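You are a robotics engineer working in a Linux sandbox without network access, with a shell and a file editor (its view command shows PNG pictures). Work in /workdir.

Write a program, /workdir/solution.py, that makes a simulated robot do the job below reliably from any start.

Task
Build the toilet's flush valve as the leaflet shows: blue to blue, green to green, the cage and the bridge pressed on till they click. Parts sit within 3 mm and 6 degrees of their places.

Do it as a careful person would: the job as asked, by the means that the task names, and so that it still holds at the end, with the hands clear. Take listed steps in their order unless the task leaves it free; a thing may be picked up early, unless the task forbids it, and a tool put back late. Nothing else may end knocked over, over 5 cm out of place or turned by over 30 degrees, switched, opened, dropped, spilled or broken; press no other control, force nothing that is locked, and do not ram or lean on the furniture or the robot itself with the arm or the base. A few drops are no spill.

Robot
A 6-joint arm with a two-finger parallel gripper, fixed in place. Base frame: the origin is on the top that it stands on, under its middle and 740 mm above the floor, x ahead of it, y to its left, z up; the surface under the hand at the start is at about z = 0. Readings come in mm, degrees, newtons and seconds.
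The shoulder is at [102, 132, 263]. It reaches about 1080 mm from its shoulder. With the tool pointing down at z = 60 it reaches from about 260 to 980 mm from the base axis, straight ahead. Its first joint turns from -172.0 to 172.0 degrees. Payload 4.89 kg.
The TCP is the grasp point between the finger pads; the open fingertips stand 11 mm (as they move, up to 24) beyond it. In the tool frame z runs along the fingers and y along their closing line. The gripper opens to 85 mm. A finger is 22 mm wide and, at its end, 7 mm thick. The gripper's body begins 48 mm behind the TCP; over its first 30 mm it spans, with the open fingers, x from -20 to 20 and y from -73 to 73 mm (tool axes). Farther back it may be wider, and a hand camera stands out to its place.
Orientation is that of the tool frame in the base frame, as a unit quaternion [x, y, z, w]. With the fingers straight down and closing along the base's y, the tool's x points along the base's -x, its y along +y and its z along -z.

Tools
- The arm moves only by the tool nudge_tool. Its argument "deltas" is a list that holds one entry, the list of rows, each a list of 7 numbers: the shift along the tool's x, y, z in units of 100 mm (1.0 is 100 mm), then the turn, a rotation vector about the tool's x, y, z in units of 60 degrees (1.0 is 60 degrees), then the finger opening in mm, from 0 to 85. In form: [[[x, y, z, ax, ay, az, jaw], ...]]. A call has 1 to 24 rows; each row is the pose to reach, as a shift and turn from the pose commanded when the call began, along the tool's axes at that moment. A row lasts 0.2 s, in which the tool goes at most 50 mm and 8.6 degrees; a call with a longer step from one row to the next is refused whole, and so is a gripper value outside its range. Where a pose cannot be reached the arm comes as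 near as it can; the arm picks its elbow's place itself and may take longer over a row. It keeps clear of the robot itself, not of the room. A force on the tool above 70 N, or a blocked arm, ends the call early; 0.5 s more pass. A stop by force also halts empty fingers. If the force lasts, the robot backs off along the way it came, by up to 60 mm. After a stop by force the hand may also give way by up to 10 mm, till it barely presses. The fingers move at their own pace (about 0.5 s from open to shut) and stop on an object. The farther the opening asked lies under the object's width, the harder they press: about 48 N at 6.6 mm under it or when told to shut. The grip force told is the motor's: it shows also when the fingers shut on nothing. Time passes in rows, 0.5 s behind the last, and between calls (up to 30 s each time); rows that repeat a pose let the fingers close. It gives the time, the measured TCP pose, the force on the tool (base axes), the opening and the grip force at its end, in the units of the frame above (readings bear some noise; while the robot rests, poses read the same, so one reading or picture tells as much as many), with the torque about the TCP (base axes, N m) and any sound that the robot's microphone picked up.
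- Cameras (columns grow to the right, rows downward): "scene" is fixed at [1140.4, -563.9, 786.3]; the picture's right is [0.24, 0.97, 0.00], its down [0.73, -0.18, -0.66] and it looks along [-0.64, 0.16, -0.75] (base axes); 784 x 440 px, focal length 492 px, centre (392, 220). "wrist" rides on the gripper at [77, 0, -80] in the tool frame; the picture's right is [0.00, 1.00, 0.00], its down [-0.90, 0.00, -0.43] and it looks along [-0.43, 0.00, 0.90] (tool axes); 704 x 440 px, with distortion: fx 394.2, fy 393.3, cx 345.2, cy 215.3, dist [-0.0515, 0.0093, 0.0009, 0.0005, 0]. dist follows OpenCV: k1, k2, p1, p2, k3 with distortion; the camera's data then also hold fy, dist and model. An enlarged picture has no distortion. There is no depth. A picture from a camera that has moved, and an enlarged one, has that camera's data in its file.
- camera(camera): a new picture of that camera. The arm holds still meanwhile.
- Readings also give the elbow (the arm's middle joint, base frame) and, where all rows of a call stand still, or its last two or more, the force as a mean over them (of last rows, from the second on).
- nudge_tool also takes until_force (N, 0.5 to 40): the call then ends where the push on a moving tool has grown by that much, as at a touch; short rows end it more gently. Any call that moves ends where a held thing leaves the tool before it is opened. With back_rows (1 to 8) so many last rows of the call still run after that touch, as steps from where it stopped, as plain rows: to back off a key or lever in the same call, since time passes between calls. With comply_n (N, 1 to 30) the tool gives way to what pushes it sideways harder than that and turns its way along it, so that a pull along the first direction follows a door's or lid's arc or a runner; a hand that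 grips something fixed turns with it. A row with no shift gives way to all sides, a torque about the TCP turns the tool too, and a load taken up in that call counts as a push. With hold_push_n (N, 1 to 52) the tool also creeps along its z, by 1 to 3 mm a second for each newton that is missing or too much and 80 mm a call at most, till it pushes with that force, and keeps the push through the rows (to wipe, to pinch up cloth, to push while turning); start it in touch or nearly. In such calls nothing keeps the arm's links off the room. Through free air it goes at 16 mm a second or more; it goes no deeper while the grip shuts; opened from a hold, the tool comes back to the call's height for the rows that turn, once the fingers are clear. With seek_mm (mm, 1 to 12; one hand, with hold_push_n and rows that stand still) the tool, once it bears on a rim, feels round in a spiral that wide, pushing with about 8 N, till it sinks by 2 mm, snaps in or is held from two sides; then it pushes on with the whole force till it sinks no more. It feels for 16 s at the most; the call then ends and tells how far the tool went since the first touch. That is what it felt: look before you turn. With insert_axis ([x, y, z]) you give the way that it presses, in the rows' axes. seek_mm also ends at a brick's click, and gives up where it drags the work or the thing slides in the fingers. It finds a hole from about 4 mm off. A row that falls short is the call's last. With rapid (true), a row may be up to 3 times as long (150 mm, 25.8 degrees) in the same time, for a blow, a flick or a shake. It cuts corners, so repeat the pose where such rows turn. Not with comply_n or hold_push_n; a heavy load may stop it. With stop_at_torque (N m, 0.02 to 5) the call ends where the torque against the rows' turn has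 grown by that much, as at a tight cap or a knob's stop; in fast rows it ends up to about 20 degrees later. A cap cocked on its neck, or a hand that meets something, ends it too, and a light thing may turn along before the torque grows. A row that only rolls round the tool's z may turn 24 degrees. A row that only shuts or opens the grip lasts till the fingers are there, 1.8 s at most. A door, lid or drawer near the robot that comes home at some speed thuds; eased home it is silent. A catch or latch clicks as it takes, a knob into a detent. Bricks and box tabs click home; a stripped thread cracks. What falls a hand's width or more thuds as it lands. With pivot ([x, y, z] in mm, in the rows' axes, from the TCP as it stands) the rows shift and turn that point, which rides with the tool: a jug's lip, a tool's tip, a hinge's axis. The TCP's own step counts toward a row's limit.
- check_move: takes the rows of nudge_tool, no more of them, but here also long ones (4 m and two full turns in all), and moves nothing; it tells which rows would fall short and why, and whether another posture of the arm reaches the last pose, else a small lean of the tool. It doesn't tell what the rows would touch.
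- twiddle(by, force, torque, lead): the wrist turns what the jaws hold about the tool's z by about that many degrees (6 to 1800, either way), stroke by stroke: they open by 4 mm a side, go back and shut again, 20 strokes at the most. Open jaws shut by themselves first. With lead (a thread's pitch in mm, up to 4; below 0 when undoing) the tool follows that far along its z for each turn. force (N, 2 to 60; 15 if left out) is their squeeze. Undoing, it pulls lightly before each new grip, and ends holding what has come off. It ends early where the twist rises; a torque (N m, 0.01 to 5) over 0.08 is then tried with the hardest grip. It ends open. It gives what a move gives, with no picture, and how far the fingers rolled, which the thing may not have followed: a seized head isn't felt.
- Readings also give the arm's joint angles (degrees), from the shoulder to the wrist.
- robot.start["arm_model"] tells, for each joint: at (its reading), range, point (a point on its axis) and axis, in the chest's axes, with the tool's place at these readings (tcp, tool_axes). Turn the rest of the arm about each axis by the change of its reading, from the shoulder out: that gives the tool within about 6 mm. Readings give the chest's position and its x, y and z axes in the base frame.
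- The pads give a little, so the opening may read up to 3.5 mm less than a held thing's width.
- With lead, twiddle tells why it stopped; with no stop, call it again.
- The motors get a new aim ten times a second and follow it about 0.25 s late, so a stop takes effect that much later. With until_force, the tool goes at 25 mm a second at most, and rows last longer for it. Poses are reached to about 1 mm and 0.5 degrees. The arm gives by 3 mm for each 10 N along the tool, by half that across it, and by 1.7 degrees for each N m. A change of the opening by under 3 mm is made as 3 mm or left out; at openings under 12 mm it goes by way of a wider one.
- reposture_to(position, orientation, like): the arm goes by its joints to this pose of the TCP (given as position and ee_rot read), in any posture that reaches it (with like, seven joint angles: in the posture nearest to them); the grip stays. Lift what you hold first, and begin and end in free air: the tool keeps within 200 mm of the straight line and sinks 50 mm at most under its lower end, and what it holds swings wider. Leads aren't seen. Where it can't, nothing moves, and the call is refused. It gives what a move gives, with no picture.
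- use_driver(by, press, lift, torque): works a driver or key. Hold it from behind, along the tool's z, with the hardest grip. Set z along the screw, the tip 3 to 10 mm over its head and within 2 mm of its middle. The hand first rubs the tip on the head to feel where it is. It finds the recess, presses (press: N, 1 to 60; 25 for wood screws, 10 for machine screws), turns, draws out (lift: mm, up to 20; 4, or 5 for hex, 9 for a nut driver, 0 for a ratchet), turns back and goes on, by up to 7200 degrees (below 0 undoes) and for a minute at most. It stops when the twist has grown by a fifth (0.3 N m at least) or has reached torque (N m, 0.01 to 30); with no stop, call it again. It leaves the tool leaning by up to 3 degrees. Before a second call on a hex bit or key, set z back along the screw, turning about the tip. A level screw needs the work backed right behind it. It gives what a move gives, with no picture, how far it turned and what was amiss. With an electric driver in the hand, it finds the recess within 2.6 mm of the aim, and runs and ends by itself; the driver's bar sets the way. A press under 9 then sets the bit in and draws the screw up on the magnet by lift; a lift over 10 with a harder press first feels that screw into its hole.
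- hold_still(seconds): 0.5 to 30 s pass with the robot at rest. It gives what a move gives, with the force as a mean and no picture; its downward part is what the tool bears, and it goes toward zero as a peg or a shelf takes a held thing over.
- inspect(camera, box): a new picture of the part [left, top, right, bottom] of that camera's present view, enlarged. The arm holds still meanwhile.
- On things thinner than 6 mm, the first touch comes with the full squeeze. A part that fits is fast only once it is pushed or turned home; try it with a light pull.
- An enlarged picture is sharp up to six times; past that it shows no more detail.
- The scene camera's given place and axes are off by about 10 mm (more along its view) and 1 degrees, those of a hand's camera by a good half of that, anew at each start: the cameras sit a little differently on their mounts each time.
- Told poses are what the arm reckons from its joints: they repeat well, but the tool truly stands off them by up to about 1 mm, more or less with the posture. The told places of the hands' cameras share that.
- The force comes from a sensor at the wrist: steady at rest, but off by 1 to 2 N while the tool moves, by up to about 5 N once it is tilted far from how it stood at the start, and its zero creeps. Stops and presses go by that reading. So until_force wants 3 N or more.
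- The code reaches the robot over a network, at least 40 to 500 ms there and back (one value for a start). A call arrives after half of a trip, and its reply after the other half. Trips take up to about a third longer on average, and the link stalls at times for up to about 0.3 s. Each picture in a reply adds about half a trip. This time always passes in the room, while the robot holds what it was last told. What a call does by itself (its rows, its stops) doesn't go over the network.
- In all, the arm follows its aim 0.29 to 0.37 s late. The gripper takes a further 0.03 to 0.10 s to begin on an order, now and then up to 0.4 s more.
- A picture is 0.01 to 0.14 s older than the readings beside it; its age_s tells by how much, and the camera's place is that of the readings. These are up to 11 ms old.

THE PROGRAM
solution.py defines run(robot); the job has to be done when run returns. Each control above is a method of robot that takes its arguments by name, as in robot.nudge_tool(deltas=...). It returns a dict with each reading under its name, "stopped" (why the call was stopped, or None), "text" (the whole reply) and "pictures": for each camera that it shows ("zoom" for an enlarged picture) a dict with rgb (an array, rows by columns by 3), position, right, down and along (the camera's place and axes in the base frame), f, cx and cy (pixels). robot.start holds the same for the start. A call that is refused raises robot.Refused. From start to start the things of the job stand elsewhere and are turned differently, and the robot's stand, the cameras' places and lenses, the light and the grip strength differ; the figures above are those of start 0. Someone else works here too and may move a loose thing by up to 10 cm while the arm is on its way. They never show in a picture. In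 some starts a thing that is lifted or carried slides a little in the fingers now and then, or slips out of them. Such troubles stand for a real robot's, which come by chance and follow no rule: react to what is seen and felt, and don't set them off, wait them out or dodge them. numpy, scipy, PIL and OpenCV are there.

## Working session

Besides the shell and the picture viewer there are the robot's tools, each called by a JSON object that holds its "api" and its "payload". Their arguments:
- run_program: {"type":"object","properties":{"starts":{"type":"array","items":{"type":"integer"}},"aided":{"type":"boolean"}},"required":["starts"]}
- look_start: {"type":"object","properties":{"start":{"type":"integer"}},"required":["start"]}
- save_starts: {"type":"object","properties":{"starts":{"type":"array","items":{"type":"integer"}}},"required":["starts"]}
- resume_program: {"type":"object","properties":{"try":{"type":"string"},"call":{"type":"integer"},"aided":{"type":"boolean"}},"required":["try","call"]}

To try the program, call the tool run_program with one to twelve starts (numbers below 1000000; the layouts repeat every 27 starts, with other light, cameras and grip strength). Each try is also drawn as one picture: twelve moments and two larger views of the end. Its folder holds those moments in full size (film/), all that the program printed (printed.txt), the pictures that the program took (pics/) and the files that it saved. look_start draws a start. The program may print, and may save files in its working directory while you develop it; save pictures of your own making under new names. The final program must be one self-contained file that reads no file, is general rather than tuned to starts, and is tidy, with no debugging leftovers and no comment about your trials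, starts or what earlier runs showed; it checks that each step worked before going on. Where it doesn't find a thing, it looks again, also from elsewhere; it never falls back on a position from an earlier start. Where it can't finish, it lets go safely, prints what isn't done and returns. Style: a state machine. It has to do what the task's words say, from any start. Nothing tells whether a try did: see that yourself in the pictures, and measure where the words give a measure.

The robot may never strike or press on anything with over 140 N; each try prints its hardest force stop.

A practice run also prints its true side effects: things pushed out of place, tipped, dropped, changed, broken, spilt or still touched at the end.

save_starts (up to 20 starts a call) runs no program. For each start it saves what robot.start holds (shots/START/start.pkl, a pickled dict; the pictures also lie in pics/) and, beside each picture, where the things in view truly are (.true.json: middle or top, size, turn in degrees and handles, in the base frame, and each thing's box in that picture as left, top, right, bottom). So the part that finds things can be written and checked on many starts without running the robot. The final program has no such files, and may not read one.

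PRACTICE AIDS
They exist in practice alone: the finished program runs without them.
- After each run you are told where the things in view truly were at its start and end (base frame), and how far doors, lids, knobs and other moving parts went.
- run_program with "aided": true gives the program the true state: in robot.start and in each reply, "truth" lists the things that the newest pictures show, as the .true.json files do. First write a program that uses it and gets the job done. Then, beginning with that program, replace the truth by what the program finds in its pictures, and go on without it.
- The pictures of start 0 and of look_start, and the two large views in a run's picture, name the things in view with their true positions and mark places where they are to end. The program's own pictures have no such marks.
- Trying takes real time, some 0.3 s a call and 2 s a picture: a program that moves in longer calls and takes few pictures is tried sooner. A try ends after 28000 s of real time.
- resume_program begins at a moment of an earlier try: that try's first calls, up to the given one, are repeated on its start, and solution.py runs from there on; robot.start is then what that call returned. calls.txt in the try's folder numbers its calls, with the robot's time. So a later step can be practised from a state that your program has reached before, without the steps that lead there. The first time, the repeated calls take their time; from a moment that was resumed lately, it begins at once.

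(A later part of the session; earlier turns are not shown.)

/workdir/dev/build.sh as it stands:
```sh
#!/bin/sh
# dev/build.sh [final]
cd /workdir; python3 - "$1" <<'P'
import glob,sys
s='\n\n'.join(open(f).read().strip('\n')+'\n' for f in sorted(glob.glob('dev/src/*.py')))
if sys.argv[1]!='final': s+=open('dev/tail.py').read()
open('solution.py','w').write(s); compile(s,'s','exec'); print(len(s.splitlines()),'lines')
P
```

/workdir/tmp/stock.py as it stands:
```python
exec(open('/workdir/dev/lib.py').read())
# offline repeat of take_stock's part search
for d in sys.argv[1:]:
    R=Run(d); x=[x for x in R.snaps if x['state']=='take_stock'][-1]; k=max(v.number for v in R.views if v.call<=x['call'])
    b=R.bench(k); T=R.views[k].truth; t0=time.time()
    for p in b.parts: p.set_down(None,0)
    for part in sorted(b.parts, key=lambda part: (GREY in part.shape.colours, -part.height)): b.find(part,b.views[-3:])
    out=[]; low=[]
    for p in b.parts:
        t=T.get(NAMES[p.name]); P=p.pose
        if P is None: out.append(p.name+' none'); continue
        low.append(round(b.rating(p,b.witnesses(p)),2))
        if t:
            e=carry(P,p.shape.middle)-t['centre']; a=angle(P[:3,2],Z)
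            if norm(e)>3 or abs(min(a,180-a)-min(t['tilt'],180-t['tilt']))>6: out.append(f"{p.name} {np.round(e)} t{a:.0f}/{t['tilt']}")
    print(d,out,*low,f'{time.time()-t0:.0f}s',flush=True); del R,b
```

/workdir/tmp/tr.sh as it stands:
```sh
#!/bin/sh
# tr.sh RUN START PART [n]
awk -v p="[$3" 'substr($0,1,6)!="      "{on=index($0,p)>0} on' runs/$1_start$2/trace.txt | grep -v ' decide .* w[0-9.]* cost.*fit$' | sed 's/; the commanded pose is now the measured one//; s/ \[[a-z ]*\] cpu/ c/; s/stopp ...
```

```bash
cd /workdir; cat dev/src/60_plan.py; cat dev/tail.py
```

```text
# ---------------------------------------------------------------- planning

PITCHES = (0, 8, 16, 24, 32, 45, 58, 70, 80, 90, 105, 120, 135, 150, 165, 180)
ROCKS = (6, 12)  # a ring that is taken by its wall this far askew rights itself between the fingers
SPINS = [frame(turn=spin * Z) for spin in range(0, 360, 15)]
STEEPEST, PARKING_COST, LET_GO = 75, 45, 8
LOOSE_HEIGHT, SAFE_HEIGHT = 105, 170  # above all loose things, and above the valve
STRIDE, TURN = 44, 6.5  # the most in one row
NEVER = np.inf


class Hold:
    """A way to hold a part: the tool's pose in the part's frame, and that from which the fingers close on it."""

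    def __init__(self, part, pose, width, cost=0.0, rock=np.eye(4)):
        self.part, self.pose, self.width, self.cost, self.closing = part, pose, width, cost, pose @ rock

    @cached_property
    def fits(self):
        """Whether only the pads touch the part."""
        return hand_shape(self.width + 5.5).gap(carry(inverse(self.pose), self.part.shape.skin)) > 1.6


@cache
def holds_of(part):
    """Holds at all pitches, in groups of the same orientation; long contact near the pads' middle costs least."""
    groups = []
    for grip, pitch in itertools.product(part.grips, {*PITCHES, *np.negative(PITCHES[:-1])}):
        width, low, high, half, turn, offset = grip
        zone = np.array([(x, 0, z) for x in spread(-half, half, 2) for z in spread(low, high, 0.5)])
        axes = FLIP @ frame(turn=pitch * Y)
        x, _, z = carry(inverse(axes), zone).T
        step, holds = max(1.0, (high - low) / 10), []
        shifts = np.arange(-12, 13) * max(3, 1.5 * step)
        for across, tip in itertools.product(x.mean() + shifts, np.arange(z.min() + 3.5, z.max() + 12, step)):
            touch = (np.abs(x - across) < 10) & (z < tip) & (z > tip - 34)
            contact = np.hypot(np.ptp(x[touch]), np.ptp(z[touch])) if touch.any() else 0
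            if contact >= 2.9:
                cost = 20 * max(0, 1 - contact / min(24, high - low)) + 1.5 * abs(x[touch].mean() - across)
                cost += 3 * max(0, 7 - (tip - z[touch].min())) + 0.1 * abs(tip - z[touch].mean() - 12)
                cost += 0.3 * abs(zone[touch, 0].mean())
                pose = frame(turn=turn * Z) @ axes @ frame((across, offset, tip - tip_of(width)))
                holds.append(Hold(part, pose, width, cost))
        groups.append(sorted(holds, key=lambda hold: hold.cost))
        for rock in ROCKS if offset and not pitch else ():
            side = np.sign(offset)
            turn = turned_about(tip_of(width) * Z - side * width / 2 * Y, side * rock * X)
            groups.append([Hold(part, hold.pose, width, hold.cost + rock, turn) for hold in holds])
    return groups


class Move:
    """Where the tool goes to take or leave a part, with the hold and the fingers' opening there."""

    def __init__(self, cost=NEVER, tool=None, hold=None, opening=None, goal=None, fitting=False):
        self.cost, self.tool, self.hold, self.opening = cost, tool, hold, opening
        self.goal, self.fitting = goal, fitting  # the pose in which the part is left, and whether that is its seat


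def cheapest(*moves):
    return min(moves, key=lambda move: move.cost)


def lean_of(tool):
    return np.degrees(np.arccos(np.clip(-tool[2, 2], -1, 1)))


def lean_cost(tool):
    """Leaning costs, and more with the camera on the lower side."""
    return 0.35 * lean_of(tool) + 15 * max(0, -tool[2, 0])


def turning_cost(a, b):
    return np.abs(a - b) @ (0.03, 0.02, 0.02, 0.03, 0.03, 0.025)


def stance_cost(terrain, joints, opening):
    """The cost of standing so, by the room that the hand's body and the arm have."""
    tool, links = arm_at(joints)
    room = terrain.room(carry(tool, hand_points(opening)[1]))
    room = room and min(room, terrain.room(underside(links[1:])))
    if not room:
        return NEVER
    strain = max(0, 36 - joints[2]) + max(0, joints[2] - 146) + max(0, abs(joints[5]) - 155) + max(0, -100 - joints[0])
    brushing = 2 * max(0, 20 - terrain.shoulder_room(joints[0])) + 60 / (1 + terrain.room(underside(links[:1]))) ** 2
    return 60 / room + 0.6 * strain + brushing


def squared(part, scenery):
    """The part's pose, set exactly level and on the floor if it nearly stands so."""
    up = part.pose[:3, 2] * np.sign(part.pose[2, 2])
    if not part.resting or part.shape.boxes or angle(up, Z) > 3.5:
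        return part.pose
    pose = turned_about(part.middle, np.degrees(np.cross(up, Z))) @ part.pose
    above = carry(pose, part.shape.skin)[:, 2].min() - floor_at(part.middle, scenery)
    return raised(pose, -above) if abs(above) < 1.5 else pose


def forms_of(part, pose):
    """The part's pose, and the poses that look the same; a round part gets its y axis level."""
    poses = [pose] + [pose @ frame(2 * part.shape.middle * Z, 180 * X)] * part.reversible
    if part.shape.boxes:
        return poses
    level = [pose @ frame(turn=np.degrees(np.arctan2(pose[2, 1], pose[2, 0])) * Z) for pose in poses]
    return [pose @ spin for pose in level if pose[2, 2] > -0.5 or not part.reversible for spin in SPINS]


class Planner:
    """Chooses how to take a part and where to bring it."""

    def __init__(self, bench, part, joints, barred=()):
        self.bench, self.part, self.joints, self.barred = bench, part, joints, barred
        self.others = [thing for thing in bench.scenery if thing is not part]
        self.wide = Surroundings(bench, part)
        self.terrains, self.deliveries = {}, {}

    def near(self, point):
        key = tuple(np.round(point[:2] / 20))
        if key not in self.terrains:
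            self.terrains[key] = near_terrain(self.others, point)
        return self.terrains[key]

    def reach_cost(self, tool, opening, rise):
        """The cost of coming straight down to this pose, and the joints there."""
        joints = posture_for(tool)
        if joints is None or posture_for(raised(tool, rise)) is None:
            return NEVER, None
        if any(norm(tool[:3, 3] - other[:3, 3]) < 40 and norm(turn_of(inverse(other) @ tool)) < 25 for other in self.barred):
            return 60 + stance_cost(self.wide, joints, opening), joints
        return stance_cost(self.wide, joints, opening), joints

    def leaving(self, hold, goals, lean, drop, rise, fitting):
        """The best way to leave the held part in one of the goal poses."""
        best, opening = Move(), min(85, hold.width + LET_GO)
        options = [(goal, goal @ hold.pose) for goal in goals]
        if not options or lean_of(options[0][1]) > lean:
            return best
        fingers = np.vstack([hand_points(hold.width)[0], hand_points(opening)[0]])
        for goal, tool in options:
            terrain = self.near(goal[:3, 3])
            for short in range(drop + 1):
                room = terrain.room(carry(tool, fingers) + short * Z, -0.3)
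                cost = (1 + fitting) * lean_cost(tool) + 2 * short + (30 / room if room else NEVER)
                if cost < best.cost:
                    extra, joints = self.reach_cost(raised(tool, short), opening, rise)
                    cost += extra + (turning_cost(joints, self.joints) if extra < NEVER else 0)
                    best = cheapest(best, Move(cost, raised(tool, short), hold, opening, goal, fitting))
                    if joints is None or extra < NEVER:
                        break
        return best

    def seats(self):
        seat = self.bench.base.pose @ frame(self.part.seat)
        return [seat] if self.part.shape.boxes else [seat @ spin for spin in SPINS]

    def fitting(self, hold, goals, lean):
        part = self.part
        return self.leaving(hold, goals, lean, part.drop, part.entry - part.seat[2] + 20, True)

    def parking(self, hold, rest, cost):
        """The best way to put the part down on the bare table in this rest."""
        centred = frame(-carry(rest, self.part.shape.middle) * (1, 1, 0)) @ rest
        goals = [frame(spot) @ spin @ centred for spot in self.free_spots for spin in SPINS[::2]]
        best = self.leaving(hold, goals, 91, 2, 70, False)
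        best.cost += cost
        return best

    @cached_property
    def free_spots(self):
        """Places near the valve where the table is seen to be bare and the arm has its full freedom."""
        disc = np.array([carry(spin, r * X) for spin in SPINS for r in np.linspace(15, self.part.shape.radius + 20, 4)])
        spots = [carry(frame(SHOULDER * X, pan * Z), r * X) for pan in range(-96, 121, 3) for r in range(380, 780, 25)]
        chosen = []
        for spot in sorted(spots, key=lambda spot: norm(spot - self.bench.base.middle) + abs(norm(spot) - 580)):
            if len(chosen) < 4 and all(norm(spot - other) > 100 for other in chosen):
                if self.wide.room(spot + disc + Z, 0.5) > 8 and self.bench.bare(spot + disc):
                    chosen.append(spot)
        return chosen

    def delivery(self, hold, tilt):
        """The best way on with the part in this hold: to its seat, else to the table to be taken better."""
        if hold not in self.deliveries:
            part, about = self.part, frame(turn=180 * Z)
            lying = PARKING_COST * (1 if tilt > 130 else 2.5)
            move = self.fitting(hold, self.seats(), part.lean)
            for rest, cost in ((part.rests[0], PARKING_COST if part.stands else NEVER),
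                               (part.rests[1], lying), (about @ part.rests[1] @ about, lying)):
                if move.cost > cost + 15:
                    move = cheapest(move, self.parking(hold, rest, cost))
            self.deliveries[hold] = move
        return self.deliveries[hold]

    def amended(self, move, hold, tilt):
        """The same delivery with the hold and the valve as they are now; another one if that no longer works."""
        if move.fitting:
            seat = min(self.seats(), key=lambda seat: norm(turn_of(inverse(seat) @ move.goal)))
            same = self.fitting(hold, [seat], self.part.lean + 10)
        else:
            same = self.leaving(hold, [move.goal], 100, 6, 70, False)
        return same if same.cost < NEVER else self.delivery(hold, tilt)

    def taking(self, choice=None):
        """The best way to take the part, counting in the way to bring it to its place."""
        part, best = self.part, Move()
        tilt = angle(part.pose[:3, 2], Z)
        pose = squared(part, self.others)
        without, with_ = self.near(part.middle), near_terrain(self.others + [Thing(part.shape, pose)], part.middle)
        options = []
        for form, holds in itertools.product(forms_of(part, pose), choice or holds_of(part)):
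            tool = form @ holds[0].closing
            if lean_of(tool) < STEEPEST and abs(tool[2, 1]) < 0.6:
                later = 0.7 * lean_of(holds[0].pose) if lean_of(holds[0].pose) <= part.lean else PARKING_COST
                options += [(lean_cost(tool) + hold.cost + min(later, PARKING_COST), form, hold) for hold in holds]
        for least, form, hold in sorted(options, key=first):
            if least + 12 > best.cost:
                break
            tool = form @ hold.closing
            if not hold.fits or lean_cost(tool) + hold.cost + self.deliveries.get(hold, Move(0)).cost + 7 > best.cost:
                continue
            joints = posture_for(tool)
            room, opening = self.finger_room(tool, hold.width, without, with_) if joints is not None else (0, 0)
            if not room:
                continue
            extra = 45 / room + turning_cost(joints, self.joints)
            if least + extra + 7 < best.cost:
                cost = lean_cost(tool) + hold.cost + extra + self.reach_cost(tool, opening, 60)[0]
                if cost < best.cost:
                    best = cheapest(best, Move(cost + self.delivery(hold, tilt).cost, tool, hold, opening))
        return best

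    def finger_room(self, tool, width, without, with_):
        """The most room that the fingers can have on their way down and shut, and the opening that gives it."""
        best, swept = (0, 0), NEVER
        for opening in sorted({min(85, width + more) for more in (0, *self.part.plays)}):
            points = carry(tool, hand_points(opening)[0])
            swept = min(swept, without.room(points, self.part.headroom))
            if swept <= best[0]:
                break
            if opening > width:
                best = max(best, (min(swept, with_.room(points, self.part.headroom)), opening), key=first)
        return best

    def shoving(self):
        """The best way to push the part into the open with shut fingers: from the move's tool pose to its goal."""
        part, best, fingers = self.part, Move(), hand_points(0)[0]
        skin, out = carry(part.pose, part.shape.skin), unit((part.middle - SHOULDER) * (1, 1, 0))
        without, with_ = self.near(part.middle), near_terrain(self.others + [part], part.middle)
        low, high = skin[:, 2].min(), skin[:, 2].max()
        footprint = np.c_[skin[::3, :2], np.full(len(skin[::3]), low + 3)]
        for spin, length, roll, lean in itertools.product(SPINS, (20, 35), SPINS[::6], (0, 20, 40)):
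            way, end = spin[:3, 0], part.middle + length * spin[:3, 0]
            axes = frame(turn=lean * np.cross(out, Z)) @ spin @ roll @ FLIP
            cost = lean_cost(axes) + 30 - self.wide.room(footprint + length * way, 0.5) + 0.2 * abs(norm(end - SHOULDER) - 650)
            cost += 0.2 * max(0, 200 - norm(end - self.bench.base.middle))
            if cost > best.cost or not all(without.room(skin + 3 * Z + step * way, 0.5) for step in (8, 14, 20, length)):
                continue
            tips = carry(axes, fingers)
            tips, behind = tips - tips[:, 2].min() * Z, part.middle + (((skin - part.middle) @ way).min() - 4) * way
            behind = (behind - tips[tips[:, 2] < 8].mean(0) - np.ptp(tips[tips[:, 2] < 8] @ way) / 2 * way) * (1, 1, 0)
            for z in np.arange(low + 2, high - 3.5, 1.5):
                start = tips + behind + z * Z
                if with_.room(start, 1) and all(without.room(start + step * way, 1) for step in range(5, length + 9, 5)):
                    tool = frame(start[0] - carry(axes, fingers[0])) @ axes
                    goal = frame((length + 4) * way) @ tool
                    cost += z - low + self.reach_cost(tool, 0, 60)[0] + self.reach_cost(goal, 0, 60)[0]
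                    best = cheapest(best, Move(cost, tool, goal=goal))
                    break
        return best

    def pressing(self):
        """The best pose of the tool with its fingertips on top of the seated part."""
        part, best = self.part, Move()
        top = self.bench.base.pose @ frame(part.seat + part.height * Z)
        for spin in SPINS:
            tool = top @ spin @ FLIP @ frame(-tip_of(part.press) * Z)
            room = self.near(top[:3, 3]).room(carry(tool, hand_points(part.press)[0]), 1)
            cost, joints = self.reach_cost(tool, part.press, 40)
            if room and cost < NEVER:
                best = cheapest(best, Move(cost + 30 / room + turning_cost(joints, self.joints), tool))
        return best


def viewpoint(bench, joints, target, distance, slant=5, unlike=(), subject=None):
    """A pose of the tool from which the wrist camera sees the target, if possible turned well away from earlier views."""
    terrain, mount, best = Surroundings(bench), CAMERA @ bench.wrist_camera.pose, Move()
    for spin, lean, scale in itertools.product(SPINS, (0, -12, -25, 12, 25), (1, 1.25)):
        tool = spin @ FLIP @ frame(turn=lean * Y)
        camera = tool @ mount
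        camera[:3, 3] = target - distance * scale * unit(camera[:3, 2] - 0.1 * camera[:3, 1])
        tool = camera @ inverse(mount)
        posture = posture_for(tool)
        if posture is None or tool[2, 3] < SAFE_HEIGHT - 20:
            continue
        cost = turning_cost(posture, joints) + 0.2 * abs(lean - slant) + 30 * (scale - 1)
        cost += 0.5 * max([0] + [80 - norm(turn_of(inverse(view.told) @ camera)) for view in unlike])
        if cost < best.cost:
            sight = np.linspace(camera[:3, 3], target + 0.55 * (camera[:3, 3] - target), 12)
            cost += stance_cost(terrain, posture, 85) + 200 / (1 + terrain.room(carry(tool, hand_points(85)[0])))
            cost += 30 * (not terrain.room(sight))
            if subject and cost < best.cost:
                cost += 40 * (1 - bench.foresee(subject, tool, [Thing(hand_shape(subject.press), tool)]))
            best = cheapest(best, Move(cost, tool))
    return best.tool


def ascent(pose, rise, stride=20):
    """Joints on the way straight up; where the arm is too short for that, it draws in."""
    way = [joints_of(pose)]
    for height in spread(0, max(rise, 0), stride)[1:]:
        joints = joints_of(raised(pose, height))
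        if joints is None or joints[2] < LOWEST_JOINTS[2] - 2:
            break
        way.append(joints)
    while arm_at(way[-1])[0][2, 3] < pose[2, 3] + rise - 1 and way[-1][1] > 0:
        way.append(way[-1] + (0, -2, 2, 0, 0, 0))
    return way


def swing(start, goal):
    """Joints on the way from one posture to another, about a row apart."""
    fine = np.linspace(start, goal, 61)
    poses = [arm_at(joints)[0] for joints in fine]
    rows = np.cumsum([0] + [length_in_rows(inverse(a) @ b, STRIDE) + 1e-6 for a, b in zip(poses, poses[1:])])
    return [start + (goal - start) * t for t in np.interp(spread(0, rows[-1], 0.95), rows, np.linspace(0, 1, 61))]


def length_in_rows(way, stride):
    return max(norm(way[:3, 3]) / stride, norm(turn_of(way)) / TURN)


def route(terrain, start, goal, points, heights):
    """Poses from start to goal: up, across and down, at the first height that leaves room for these points of the tool."""
    def clear(joints):
        tool, links = arm_at(joints)
        hand = carry(tool, points)
        return hand[:, 2].min() > LOOSE_HEIGHT - 10 and terrain.room(hand) > 16 and terrain.room(underside(links[1:])) > 8

    for height in heights:
        up, down = (ascent(end, height - carry(end, points)[:, 2].min()) for end in (start, goal))
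        across = swing(up[-1], down[-1])
        if all(map(clear, across)):
            break
    return [arm_at(joints)[0] for joints in up[1:] + across + down[::-1]]


# ---- dev wrapper
import pickle, time, traceback
class Tap:
    def __init__(s, robot):
        s.r, s.log, s.Refused, s.truth, s.t = robot, [], robot.Refused, {}, 0
        s.start = s.keep('start', {}, robot.start)
    def keep(s, name, kw, reply):
        reply = dict(reply); s.t = reply.get('time_s', s.t)
        for t in reply.get('truth') or []: s.truth[t['name']] = t
        pics = {k: dict(p, rgb=cv2.imencode('.png', np.ascontiguousarray(p['rgb']))[1]) for k, p in (reply.get('pictures') or {}).items() if name in ('inspect', 'camera')}
        s.log.append((name, kw, dict(reply, pictures=pics))); reply.pop('truth', None)
        if reply.get('stopped') or reply.get('heard'): TRACE.append(f"      #{len(s.log)-1} {str(reply.get('stopped'))[:90]} | {reply.get('heard')} F{reply.get('ft_force')}")
        return reply
    def __getattr__(s, name):
        def call(**kw):
            try: return s.keep(name, kw, getattr(s.r, name)(**kw))
            except s.Refused as e:
                s.log.append((name, kw, 'refused ' + str(e))); TRACE.append('      REFUSED ' + name + ' ' + str(e)[:200]); raise
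        return call
TRACE, SNAPS = [], []
STATES = 'survey calibrate take_stock decide search scan shove approach grasp bring align insert stuck release put_back check press tick_off slipped recover give_up finish'.split()
def traced(name, fn):
    def state(self):
        tap = self.hand.robot; c0 = time.process_time(); i = len(TRACE); TRACE.append(name)
        try: return fn(self)
        finally:
            b = self.bench; m = self.move; h = self.hand
            TRACE[i] = (f"{tap.t:6.1f} #{len(tap.log)-1} v{len(b.views)-1} {name} [{b.parts[0].name if b.parts else ''}] cpu{time.process_time()-c0:.0f} at {np.round(h.pose[:3,3],1).tolist()} w{h.width}"
                + (f" cost{m.cost:.0f} lean{lean_of(m.tool):.0f} open{m.opening} {'fit' if m.fitting else ''}" if m.tool is not None and name in ('decide','approach','bring','align') else ''))
            SNAPS.append(dict(state=name, call=len(tap.log)-1, view=len(b.views)-1, base=b.base.pose, parts={p.name: p.pose for p in b.parts}, cam=b.wrist_camera.pose, scam=b.scene_camera.pose, trays=[t.pose for t in b.trays], leaflet=b.leaflet.pose,
                hold=self.hold and self.hold.pose, tool=m.tool, goal=m.goal, hand=h.pose))
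    state.__name__ = name
    return state
for _n in STATES: setattr(Job, _n, traced(_n, getattr(Job, _n)))
_on = Bench.on_valve
def _on_valve(self, part, view):
    off = _on(self, part, view); TRACE.append('      off ' + ('none' if off is None else f"{np.round(off[:3,3],1).tolist()} tilt{angle(off[:3,2],Z):.1f} r{self.rating(part,[view]):.2f} base{self.rating(self.base,[view]):.2f}")); return off
Bench.on_valve = _on_valve
_bf = Bench.between_fingers
def _between(self, hold, view):
    new = _bf(self, hold, view); d = hold.pose @ inverse(new.pose); a = view.agreement(Thing(hold.part.shape, view.hand[0].pose @ inverse(new.pose)), placed(self.base))
    TRACE.append(f"      held {np.round(d[:3,3],1).tolist()} {np.round(turn_of(d),1).tolist()} share{a[0]:.2f} mark{a[1]:.2f}"); return new
Bench.between_fingers = _between
_tr = Bench.track
def _track(self, thing, view, share):
    old = thing.middle; _tr(self, thing, view, share)
    TRACE.append(f"      track {thing.name} share{share:.2f} " + ('LOST' if thing.pose is None else f"{np.round(thing.middle-old,1).tolist()} mark{view.agreement(thing,self.scenery)[1]:.2f}{' fresh' if thing.since==view.number else ''}"))
Bench.track = _track
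_rel = Job.release
def _release(self):
    n = len(self.bench.views); r = _rel(self)
    if len(self.bench.views) > n: TRACE.append('      under share%.2f mark%.2f' % self.bench.views[n].agreement(self.bench.base, placed(self.bench.base)))
    return r
_release.__name__ = 'release'; Job.release = _release
def run(robot):
    tap = Tap(robot); job = Job(tap)
    try: job.run()
    except Exception as e:
        TRACE.append(traceback.format_exc()); print('CRASH', repr(e)[:200])
    finally:
        open('trace.txt', 'w').write('\n'.join(TRACE) + '\n'); pickle.dump((tap.log, SNAPS), open('log.pkl', 'wb'))
    return job
```

```bash
cd /workdir; sh dev/build.sh
```

```text
1911 lines
```

{"api": "run_program", "payload": {"starts": [5,9], "aided": true}}

```text
start 5: the program ran to its end; ended at 493 s after 184 calls; force stops 0; side effects: none; picture: runs/018_start5/film.png
truly, at the start (base frame, mm): flush valve base middle [329.0, -560.0, 63.0], turned 15.0 degrees; valve seal middle [269.0, -382.0, 9.0], turned -86.0 degrees; overflow tube middle [282.0, -298.0, 42.0], turned 158.0 degrees; blue float middle [248.0, -832.0, 18.0], turned -89.0 degrees; green float middle [246.0, -752.0, 18.0], turned -89.0 degrees; large flush button middle [303.0, -754.0, 22.0], turned -91.0 degrees; small flush button middle [340.0, -724.0, 22.0], turned -88.0 degrees; valve cage middle [373.0, -335.0, 33.0], turned 15.0 degrees; button bridge middle [405.0, -870.0, 31.0], turned -104.0 degrees; flush valve leaflet middle [570.0, -550.0, 133.0], turned -90.0 degrees; valve body tray middle [316.0, -333.0, 9.0], turned -86.0 degrees
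truly, at the end (base frame, mm): flush valve base middle [331.0, -563.0, 63.0], turned 15.0 degrees; valve seal middle [331.0, -563.0, 35.0], turned -93.0 degrees; overflow tube middle [331.0, -563.0, 64.0], turned 145.0 degrees; blue float middle [275.0, -579.0, 54.0], turned -148.0 degrees; green float middle [387.0, -548.0, 80.0], turned -71.0 degrees; large flush button middle [312.0, -569.0, 134.0], turned -88.0 degrees; small flush button middle [350.0, -558.0, 134.0], turned -40.0 degrees; valve cage middle [331.0, -563.0, 61.0], turned -119.0 degrees; button bridge middle [331.0, -563.0, 122.0], turned 15.0 degrees; flush valve leaflet middle [570.0, -550.0, 133.0], turned -90.0 degrees; valve body tray middle [317.0, -333.0, 9.0], turned -86.0 degrees; valve top tray middle [322.0, -790.0, 11.0], turned -89.0 degrees
The valve is built.

start 9: the program ran to its end; ended at 466 s after 154 calls; force stops 0; side effects: none; picture: runs/018_start9/film.png
truly, at the start (base frame, mm): flush valve base middle [334.0, -546.0, 63.0], turned 147.0 degrees; valve seal middle [256.0, -306.0, 9.0], turned -61.0 degrees; overflow tube middle [350.0, -267.0, 42.0], turned -142.0 degrees; blue float middle [361.0, -782.0, 18.0], turned -179.0 degrees; green float middle [389.0, -855.0, 18.0], turned 138.0 degrees; large flush button middle [247.0, -749.0, 22.0], turned -15.0 degrees; small flush button middle [271.0, -802.0, 22.0], turned -108.0 degrees; valve cage middle [363.0, -368.0, 33.0], turned -38.0 degrees; button bridge middle [319.0, -698.0, 22.0], turned 0.0 degrees; valve body tray middle [325.0, -315.0, 9.0], turned -90.0 degrees
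truly, at the end (base frame, mm): flush valve base middle [334.0, -546.0, 63.0], turned 147.0 degrees; valve seal middle [335.0, -546.0, 35.0], turned -44.0 degrees; overflow tube middle [335.0, -546.0, 64.0], turned 165.0 degrees; blue float middle [383.0, -578.0, 54.0], turned 151.0 degrees; green float middle [285.0, -515.0, 80.0], turned 40.0 degrees; large flush button middle [352.0, -557.0, 134.0], turned -170.0 degrees; small flush button middle [318.0, -535.0, 134.0], turned -63.0 degrees; valve cage middle [334.0, -546.0, 61.0], turned -134.0 degrees; button bridge middle [334.0, -546.0, 122.0], turned 147.0 degrees; flush valve leaflet middle [578.0, -436.0, 133.0], turned -91.0 degrees; valve body tray middle [325.0, -315.0, 9.0], turned -90.0 degrees; valve top tray middle [325.0, -785.0, 11.0], turned -90.0 degrees
The valve is built.
```

```bash
cd /workdir; tmp/sum.sh 018; grep -h "under" runs/018_start*/trace.txt | tr '\n' ' '; cat tmp/sum.sh
```

```text
== 5: Sv Ca Ts + + a g b l i r + + + + S scan S a g b l i stuck l i stuck r b l i r c p c | a g b l i r c p c p c p c | finish 
      track green button share1.00 LOST
      track blue button share1.00 LOST
      track blue button share1.00 LOST
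== 9: Sv Ca Ts + + + + + + a g recover a + + finish 
      under share0.59 mark0.69       under share0.49 mark0.67       under share0.47 mark0.59       under share0.47 mark0.72       under share0.34 mark0.60       under share0.21 mark0.71       under share0.64 mark0.32       under share0.64 mark0.68       under share0.81 mark0.62       under share0.56 mark0.64       under share0.53 mark0.74       under share0.40 mark0.69       under share0.46 mark0.66       under share0.35 mark0.57       under share0.27 mark0.67       under share0.15 mark0.58       under share0.74 mark0.67 #!/bin/sh
for d in runs/$1_start*; do echo "== ${d#*start}: $(grep -v '^      ' $d/trace.txt | awk '{print $4}' | grep -v decide | sed 's/survey/Sv/;s/calibrate/Ca/;s/take_stock/Ts/;s/approach/a/;s/grasp/g/;s/bring/b/;s/align/l/;s/insert/i/;s/release/r/;s/check/c/;s/tick_off/|/;s/press/p/;s/search/S/' | tr '\n' ' ' | sed 's/a g b l l i r p c |/+/g;s/a g b l i r p c |/+/g;s/a g b l l i r c |/+/g;s/a g b l i r c |/+/g')"; grep "thud\|REFUSED\|LOST\|Error" $d/trace.txt | cut -c1-120 | head -5; done
```

View /workdir/runs/018_start5/film.png

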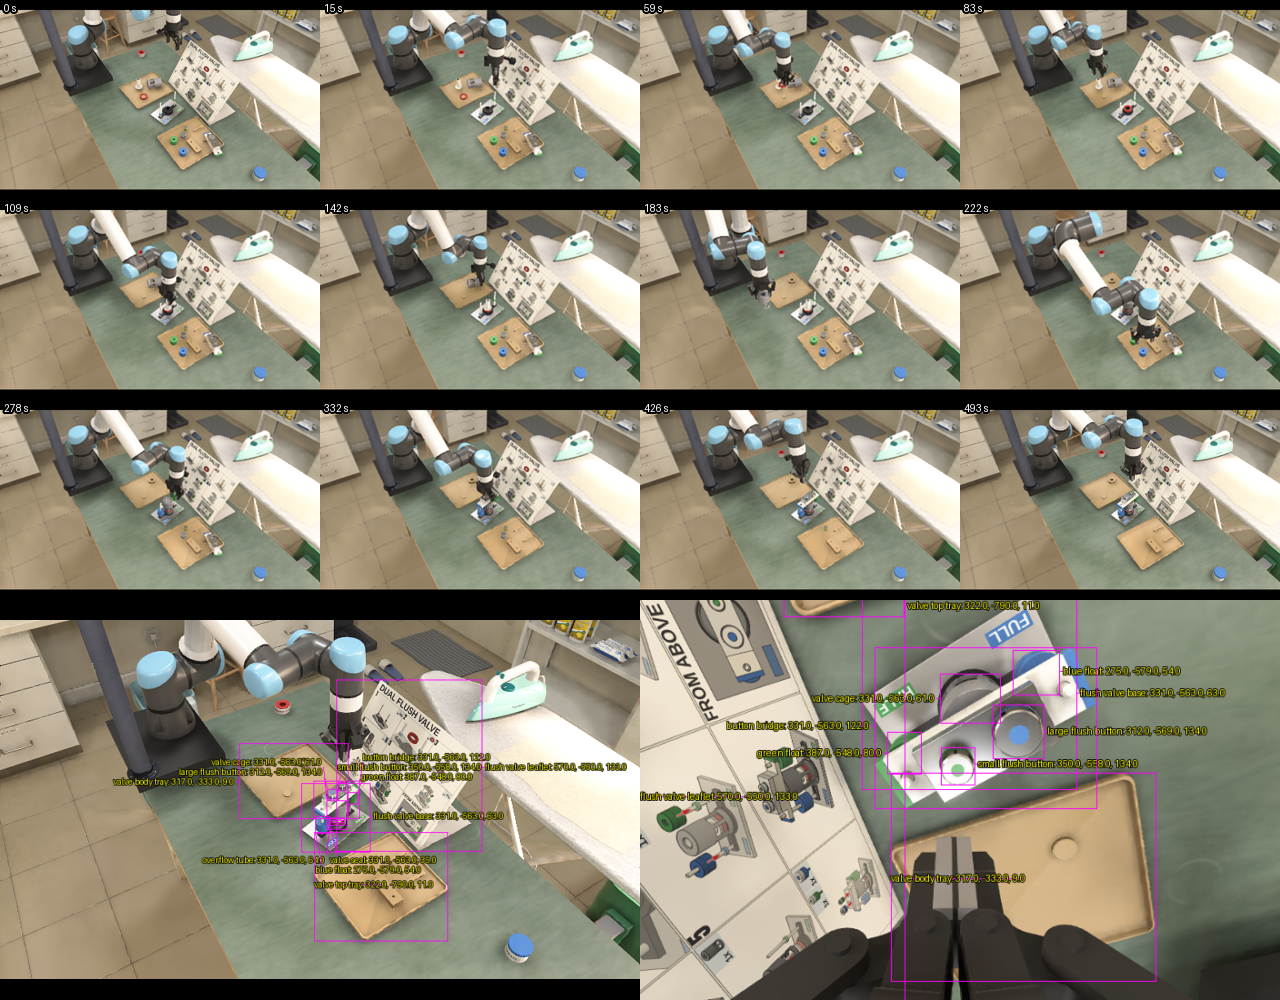

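```bash
cd /workdir; tmp/tr.sh 018 5 "blue button" 70 | cut -c1-150; tmp/tr.sh 018 5 "green button" 70 | cut -c1-150; grep -n "LOST" -B2 runs/018_start5/trace.txt | cut -c1-140
```

```text
 342.4 #125 v34 tick_off c0 at [347.5, -542.2, 245.8] w0.0
 342.4 #125 v34 decide c0 at [347.5, -542.2, 245.8] w0.0 cost6 lean0 openNone 
 342.4 #125 v34 search c0 at [347.5, -542.2, 245.8] w0.0
 346.3 #127 v35 scan c1 at [466.0, -185.8, 373.7] w0.0
 351.7 #129 v36 search c1 at [358.9, -734.9, 286.3] w0.0
 351.7 #129 v36 decide c4 at [358.9, -734.9, 286.3] w0.0 cost30 lean0 open48.7 
 359.2 #131 v37 approach c1 at [304.5, -754.0, 126.7] w48.9 cost28 lean0 open48.7 
      track blue button share1.00 [-0.4, -0.7, -0.7] mark0.61
 369.5 #134 v37 grasp c0 at [303.2, -754.6, 152.8] w26.8
 369.5 #134 v37 decide c0 at [303.2, -754.6, 152.8] w26.8 cost28 lean0 open48.7 
 372.9 #135 v37 bring c0 at [311.9, -565.9, 207.1] w26.8 cost9 lean0 open34.7 fit
 372.9 #136 v38 align c1 at [312.5, -565.8, 207.0] w26.8 cost8 lean2 open34.7 fit
      held [0.1, -0.1, -1.9] [-1.0, 1.9, 0.0] share0.99 mark0.64
      track base share0.71 [-0.1, 0.2, -0.0] mark0.77 fresh
 377.0 #137 v38 insert c0 at [311.9, -565.3, 173.9] w26.8
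      #137 row 14: the force on the tool changed by as much as was asked; the commanded po | None F[-1.2, 0.0, -0.1]
 378.6 #138 v38 stuck c0 at [312.9, -564.8, 202.9] w26.8
 378.6 #139 v39 align c1 at [313.7, -564.3, 202.8] w26.8 cost8 lean2 open34.7 fit
      held [-0.4, -0.4, 0.6] [-0.8, -0.2, 0.3] share0.99 mark0.62
      track base share0.68 [0.1, 0.3, -0.0] mark0.76 fresh
 382.5 #140 v39 insert c0 at [311.5, -564.6, 173.3] w26.8
      #140 row 13: the force on the tool changed by as much as was asked; the commanded po | None F[-0.7, 0.4, -0.2]
 401.4 #142 v39 stuck c0 at [310.8, -567.0, 164.4] w26.8
 403.0 #144 v40 release c0 at [311.6, -567.5, 204.7] w26.8
      under share0.64 mark0.32
 404.7 #145 v40 bring c0 at [312.0, -564.8, 205.6] w26.8 cost8 lean2 open34.7 fit
 404.7 #146 v41 align c1 at [312.6, -564.7, 205.2] w26.8 cost10 lean4 open34.7 fit
      held [0.1, -0.3, -1.0] [-0.7, 1.1, -0.3] share0.97 mark0.65
      track base share0.69 [0.8, -3.0, 0.0] mark0.77 fresh
 409.1 #147 v41 insert c0 at [313.0, -567.5, 165.1] w26.8
 412.6 #150 v42 release c0 at [312.9, -566.8, 202.4] w34.8
      under share0.64 mark0.68
 414.7 #152 v43 check c1 at [336.5, -560.7, 254.9] w34.8
      track base share0.75 [0.1, 0.1, -0.0] mark0.71 fresh
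      off [-1.3, 0.4, -3.6] tilt0.7 r0.53 base0.59
 421.1 #155 v43 press c0 at [312.2, -568.5, 209.9] w0.0
      #154 row 11: the force on the tool changed by as much as was asked; the commanded po | None F[-0.6, -0.4, 0.9]
 421.1 #155 v43 decide c0 at [312.2, -568.5, 209.9] w0.0 cost7 lean0 openNone 
 425.8 #157 v44 check c1 at [304.7, -545.1, 256.9] w0.0
      track base share0.97 [0.3, -0.0, 0.0] mark0.69 fresh
      off [0.3, -0.1, -1.7] tilt1.7 r0.59 base0.60
 425.8 #157 v44 tick_off c0 at [304.7, -545.1, 256.9] w0.0
 425.8 #157 v44 decide c4 at [304.7, -545.1, 256.9] w0.0 cost30 lean0 open40.6 
 433.3 #159 v45 approach c1 at [340.9, -725.0, 127.7] w40.8 cost29 lean0 open40.6 
      track green button share1.00 [0.6, 0.9, 1.0] mark0.61
 443.4 #162 v45 grasp c0 at [341.3, -724.1, 153.1] w18.7
 443.4 #162 v45 decide c0 at [341.3, -724.1, 153.1] w18.7 cost29 lean0 open40.6 
 446.4 #163 v45 bring c0 at [350.5, -558.5, 218.1] w18.7 cost12 lean0 open26.6 fit
 446.4 #164 v46 align c1 at [351.0, -558.1, 218.3] w18.7 cost8 lean0 open26.6 fit
      held [0.1, 0.1, -1.6] [-0.3, -0.2, 0.0] share1.00 mark0.74
      track base share0.91 [-0.3, 0.7, -0.0] mark0.71 fresh
 451.2 #165 v46 insert c0 at [350.3, -558.2, 164.5] w18.7
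 454.3 #168 v47 release c0 at [350.0, -557.6, 205.0] w26.8
      under share0.81 mark0.62
 456.4 #170 v48 check c1 at [352.6, -559.9, 258.9] w26.8
      track base share0.97 [0.4, -0.5, 0.0] mark0.75 fresh
      off [0.5, -0.3, 4.4] tilt4.9 r0.59 base0.65
 463.2 #172 v48 press c0 at [350.8, -558.2, 210.2] w0.0
      #171 row 21: the force on the tool changed by as much as was asked; the commanded po | None F[-0.6, 0.0, 1.2]
 463.2 #172 v48 decide c0 at [350.8, -558.2, 210.2] w0.0 cost6 lean0 openNone 
 467.9 #174 v49 check c1 at [353.8, -557.1, 259.5] w0.0
      track base share0.99 [-0.7, -0.1, -0.0] mark0.68 fresh
      off [0.2, -0.1, -4.5] tilt2.7 r0.54 base0.59
 475.9 #177 v49 press c0 at [350.6, -558.1, 209.8] w0.0
      #176 row 2: the force on the tool changed by as much as was asked; the commanded pos | None F[-0.5, -0.1, 1.2]
 475.9 #177 v49 decide c0 at [350.6, -558.1, 209.8] w0.0 cost6 lean0 openNone 
 480.6 #179 v50 check c1 at [352.4, -559.8, 259.5] w0.0
      track base share0.97 [0.6, 0.1, 0.0] mark0.74 fresh
      off [0.6, -0.4, 4.3] tilt5.4 r0.56 base0.64
 488.6 #182 v50 press c0 at [351.0, -558.3, 209.9] w0.0
      #181 row 2: the force on the tool changed by as much as was asked; the commanded pos | None F[-0.1, 0.4, 1.3]
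 488.6 #182 v50 decide c0 at [351.0, -558.3, 209.9] w0.0 cost6 lean0 openNone 
 493.3 #184 v51 check c1 at [354.1, -556.8, 259.3] w0.0
      track base share0.99 [-0.3, -0.0, -0.0] mark0.68 fresh
      off [0.2, -0.1, -1.7] tilt1.5 r0.53 base0.59
11-      held [0.5, 0.2, -0.8] [-1.2, -3.1, 0.1] share0.73 mark0.68
12-      track base share0.81 [0.3, 0.1, -0.0] mark0.70 fresh
13:      track green button share1.00 LOST
--
33-      held [0.2, 0.1, -0.9] [-0.2, 0.4, 0.0] share0.95 mark0.59
34-      track base share0.75 [-0.1, -0.4, 0.0] mark0.78 fresh
35:      track blue button share1.00 LOST
--
122- 325.0 #116 v32 align [bridge] cpu1 at [322.8, -563.1, 181.7] w38.0 cost11 lean8 open46 fit
123-      held [0.1, -0.2, -1.6] [0.0, -0.1, 0.0] share0.85 mark0.67
124:      track blue button share1.00 LOST
```

```bash
cd /workdir; cat tmp/tt.py; python3 tmp/tt.py 018_start5 "blue button" 131 157 | cut -c1-200;  python3 tmp/tt.py 018_start5 "base" 135 147 | cut -c1-200; cat tmp/held.py
```

```text
import sys,pickle,glob,numpy as np
run,name,a,b=sys.argv[1],sys.argv[2],int(sys.argv[3]),int(sys.argv[4])
calls,snaps=pickle.load(open(glob.glob(f'/workdir/runs/{run}')[0]+'/log.pkl','rb'))
for i in range(a,b+1):
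    n,kw,r=calls[i]
    if isinstance(r,str): print(i,r); continue
    t=[t for t in r.get('truth') or [] if name in t['name']]
    rows=kw.get('deltas',[[]])[0]
    print(i,n[:5],len(rows),{k:v for k,v in kw.items() if k not in('deltas','box','camera')} or '',rows[-1][6] if rows else '',r.get('time_s'),r.get('position',''),r.get('ft_force',''),r.get('grip_width',''),r.get('grip_force',''),str(r.get('stopped') or '')[:40],r.get('heard') or '','|',*[f"{x['centre']} y{x['yaw']} t{x['tilt']}" for x in t])
131 inspe 0   None       |
132 nudge 19 {'until_force': 7} 48.7 364.6 [303.5, -755.3, 51.7] [-0.4, 0.0, 0.4] 48.9 0.2   |
133 nudge 3  21.7 366.2 [303.5, -755.4, 52.0] [-0.2, -0.1, 0.4] 26.8 19.2   |
134 nudge 13  21.7 369.5 [303.2, -754.6, 152.8] [-0.1, 0.3, -0.2] 26.8 19.8   |
135 nudge 13  21.7 372.9 [311.9, -565.9, 207.1] [0.1, 0.0, 0.1] 26.8 19.4   |
136 inspe 0   None       |
137 nudge 15 {'until_force': 12} 21.7 377.0 [311.9, -565.3, 173.9] [-1.2, 0.0, -0.1] 26.8 19.8 stopped in row 14: the force on the tool  |
138 nudge 5  21.7 378.6 [312.9, -564.8, 202.9] [-0.1, 0.2, -0.2] 26.8 19.9   |
139 inspe 0   None       |
140 nudge 14 {'until_force': 12} 21.7 382.5 [311.5, -564.6, 173.3] [-0.7, 0.4, -0.2] 26.8 19.7 stopped in row 13: the force on the tool  |
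141 nudge 3 {'hold_push_n': 8, 'seek_mm': 4, 'insert_axis': [0.0300375844750821, -0.030473520392501806, 0.999084134632209]} 21.7 400.3 [310.8, -566.9, 164.5] [-0.1, 3.4, 9.8] 26.8 19.9   |
142 nudge 2 {'until_force': 12} 21.7 401.4 [310.8, -567.0, 164.4] [-0.7, 4.6, 12.4] 26.8 19.9   |
143 inspe 0   None       |
144 nudge 4  21.7 403.0 [311.6, -567.5, 204.7] [-0.2, 0.0, -0.2] 26.8 19.5   |
145 nudge 4  21.7 404.7 [312.0, -564.8, 205.6] [0.0, -0.1, -0.1] 26.8 19.6   |
146 inspe 0   None       |
147 nudge 15 {'until_force': 12} 21.7 409.1 [313.0, -567.5, 165.1] [-1.1, 1.9, 8.3] 26.8 19.7   |
148 inspe 0   None       |
149 nudge 3  34.7 411.1 [313.1, -567.5, 165.2] [0.0, -0.2, 0.7] 34.8 0.1   |
150 nudge 4  34.7 412.6 [312.9, -566.8, 202.4] [-0.2, -0.1, 0.1] 34.8 0.1   |
151 nudge 5  34.7 414.7 [335.9, -560.8, 255.3] [0.1, -0.1, 0.2] 34.8 0.1   |
152 inspe 0   None       |
153 nudge 5  0.0 417.0 [311.8, -569.6, 204.1] [-0.3, 0.3, 0.2] 0.0 27.1   |
154 nudge 11 {'until_force': 7} 0.0 419.7 [312.2, -568.9, 175.0] [-0.6, -0.4, 0.9] 0.0 24.0 stopped in row 11: the force on the tool  |
155 nudge 4  0.0 421.1 [312.2, -568.5, 209.9] [-0.2, 0.2, -0.1] 0.0 26.9   |
156 nudge 18  0.0 425.8 [304.3, -545.2, 256.7] [-0.5, -0.1, -0.1] 0.0 27.1   |
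157 inspe 0   None       |
135 nudge 13  21.7 372.9 [311.9, -565.9, 207.1] [0.1, 0.0, 0.1] 26.8 19.4   | [329.0, -560.0, 63.0] y15.0 t0
136 inspe 0   None       | [329.0, -560.0, 63.0] y15.0 t0
137 nudge 15 {'until_force': 12} 21.7 377.0 [311.9, -565.3, 173.9] [-1.2, 0.0, -0.1] 26.8 19.8 stopped in row 14: the force on the tool  | [329.0, -560.0, 63.0] y15.0 t0
138 nudge 5  21.7 378.6 [312.9, -564.8, 202.9] [-0.1, 0.2, -0.2] 26.8 19.9   | [329.0, -560.0, 63.0] y15.0 t0
139 inspe 0   None       | [329.0, -560.0, 63.0] y15.0 t0
140 nudge 14 {'until_force': 12} 21.7 382.5 [311.5, -564.6, 173.3] [-0.7, 0.4, -0.2] 26.8 19.7 stopped in row 13: the force on the tool  | [329.0, -560.0, 63.0] y15.0 t0
141 nudge 3 {'hold_push_n': 8, 'seek_mm': 4, 'insert_axis': [0.0300375844750821, -0.030473520392501806, 0.999084134632209]} 21.7 400.3 [310.8, -566.9, 164.5] [-0.1, 3.4, 9.8] 26.8 19.9   | [331.0, -56
142 nudge 2 {'until_force': 12} 21.7 401.4 [310.8, -567.0, 164.4] [-0.7, 4.6, 12.4] 26.8 19.9   | [331.0, -563.0, 63.0] y15.0 t0
143 inspe 0   None       | [331.0, -563.0, 63.0] y15.0 t0
144 nudge 4  21.7 403.0 [311.6, -567.5, 204.7] [-0.2, 0.0, -0.2] 26.8 19.5   | [331.0, -563.0, 63.0] y15.0 t0
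145 nudge 4  21.7 404.7 [312.0, -564.8, 205.6] [0.0, -0.1, -0.1] 26.8 19.6   | [331.0, -563.0, 63.0] y15.0 t0
146 inspe 0   None       | [331.0, -563.0, 63.0] y15.0 t0
147 nudge 15 {'until_force': 12} 21.7 409.1 [313.0, -567.5, 165.1] [-1.1, 1.9, 8.3] 26.8 19.7   | [331.0, -563.0, 63.0] y15.0 t0
exec(open('/workdir/dev/lib.py').read())
import collections
run=sys.argv[1]; only=sys.argv[2:] ; rows=collections.defaultdict(list)
P={p.name:p for p in valve_parts()}
for d in sorted(glob.glob(f'runs/{run}_start*')):
    c,sn=pickle.load(open(d+'/log.pkl','rb'))
    for i,x in enumerate(sn):
        if x['state']!='align' or x['hold'] is None: continue
        name=list(x['parts'])[0]; k=max(j for j in range(x['call']+1) if c[j][0]=='inspect'); r=c[k][2]
        t=[t for t in r.get('truth') or [] if t['name']==NAMES[name]]
        if not t: continue
        tool=pose_of(r['pictures']['zoom'])@inverse(CAMERA); pose=tool@inverse(x['hold']); e=carry(pose,P[name].shape.middle)-t[0]['centre']
        rows[name].append((d[9:].replace('start',''),k,e,angle(pose[:3,2],Z),t[0]['tilt']))
for n,L in rows.items():
    E=np.array([l[2] for l in L]); print(n,len(L),'mean',E.mean(0),'sd',E.std(0))
    print('   ',*[f"{s}#{k}{np.round(e,1).tolist()}t{a:.0f}/{b}" for s,k,e,a,b in L if norm(e)>2.3 or abs(a-b)>2.5 or n in only])
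```

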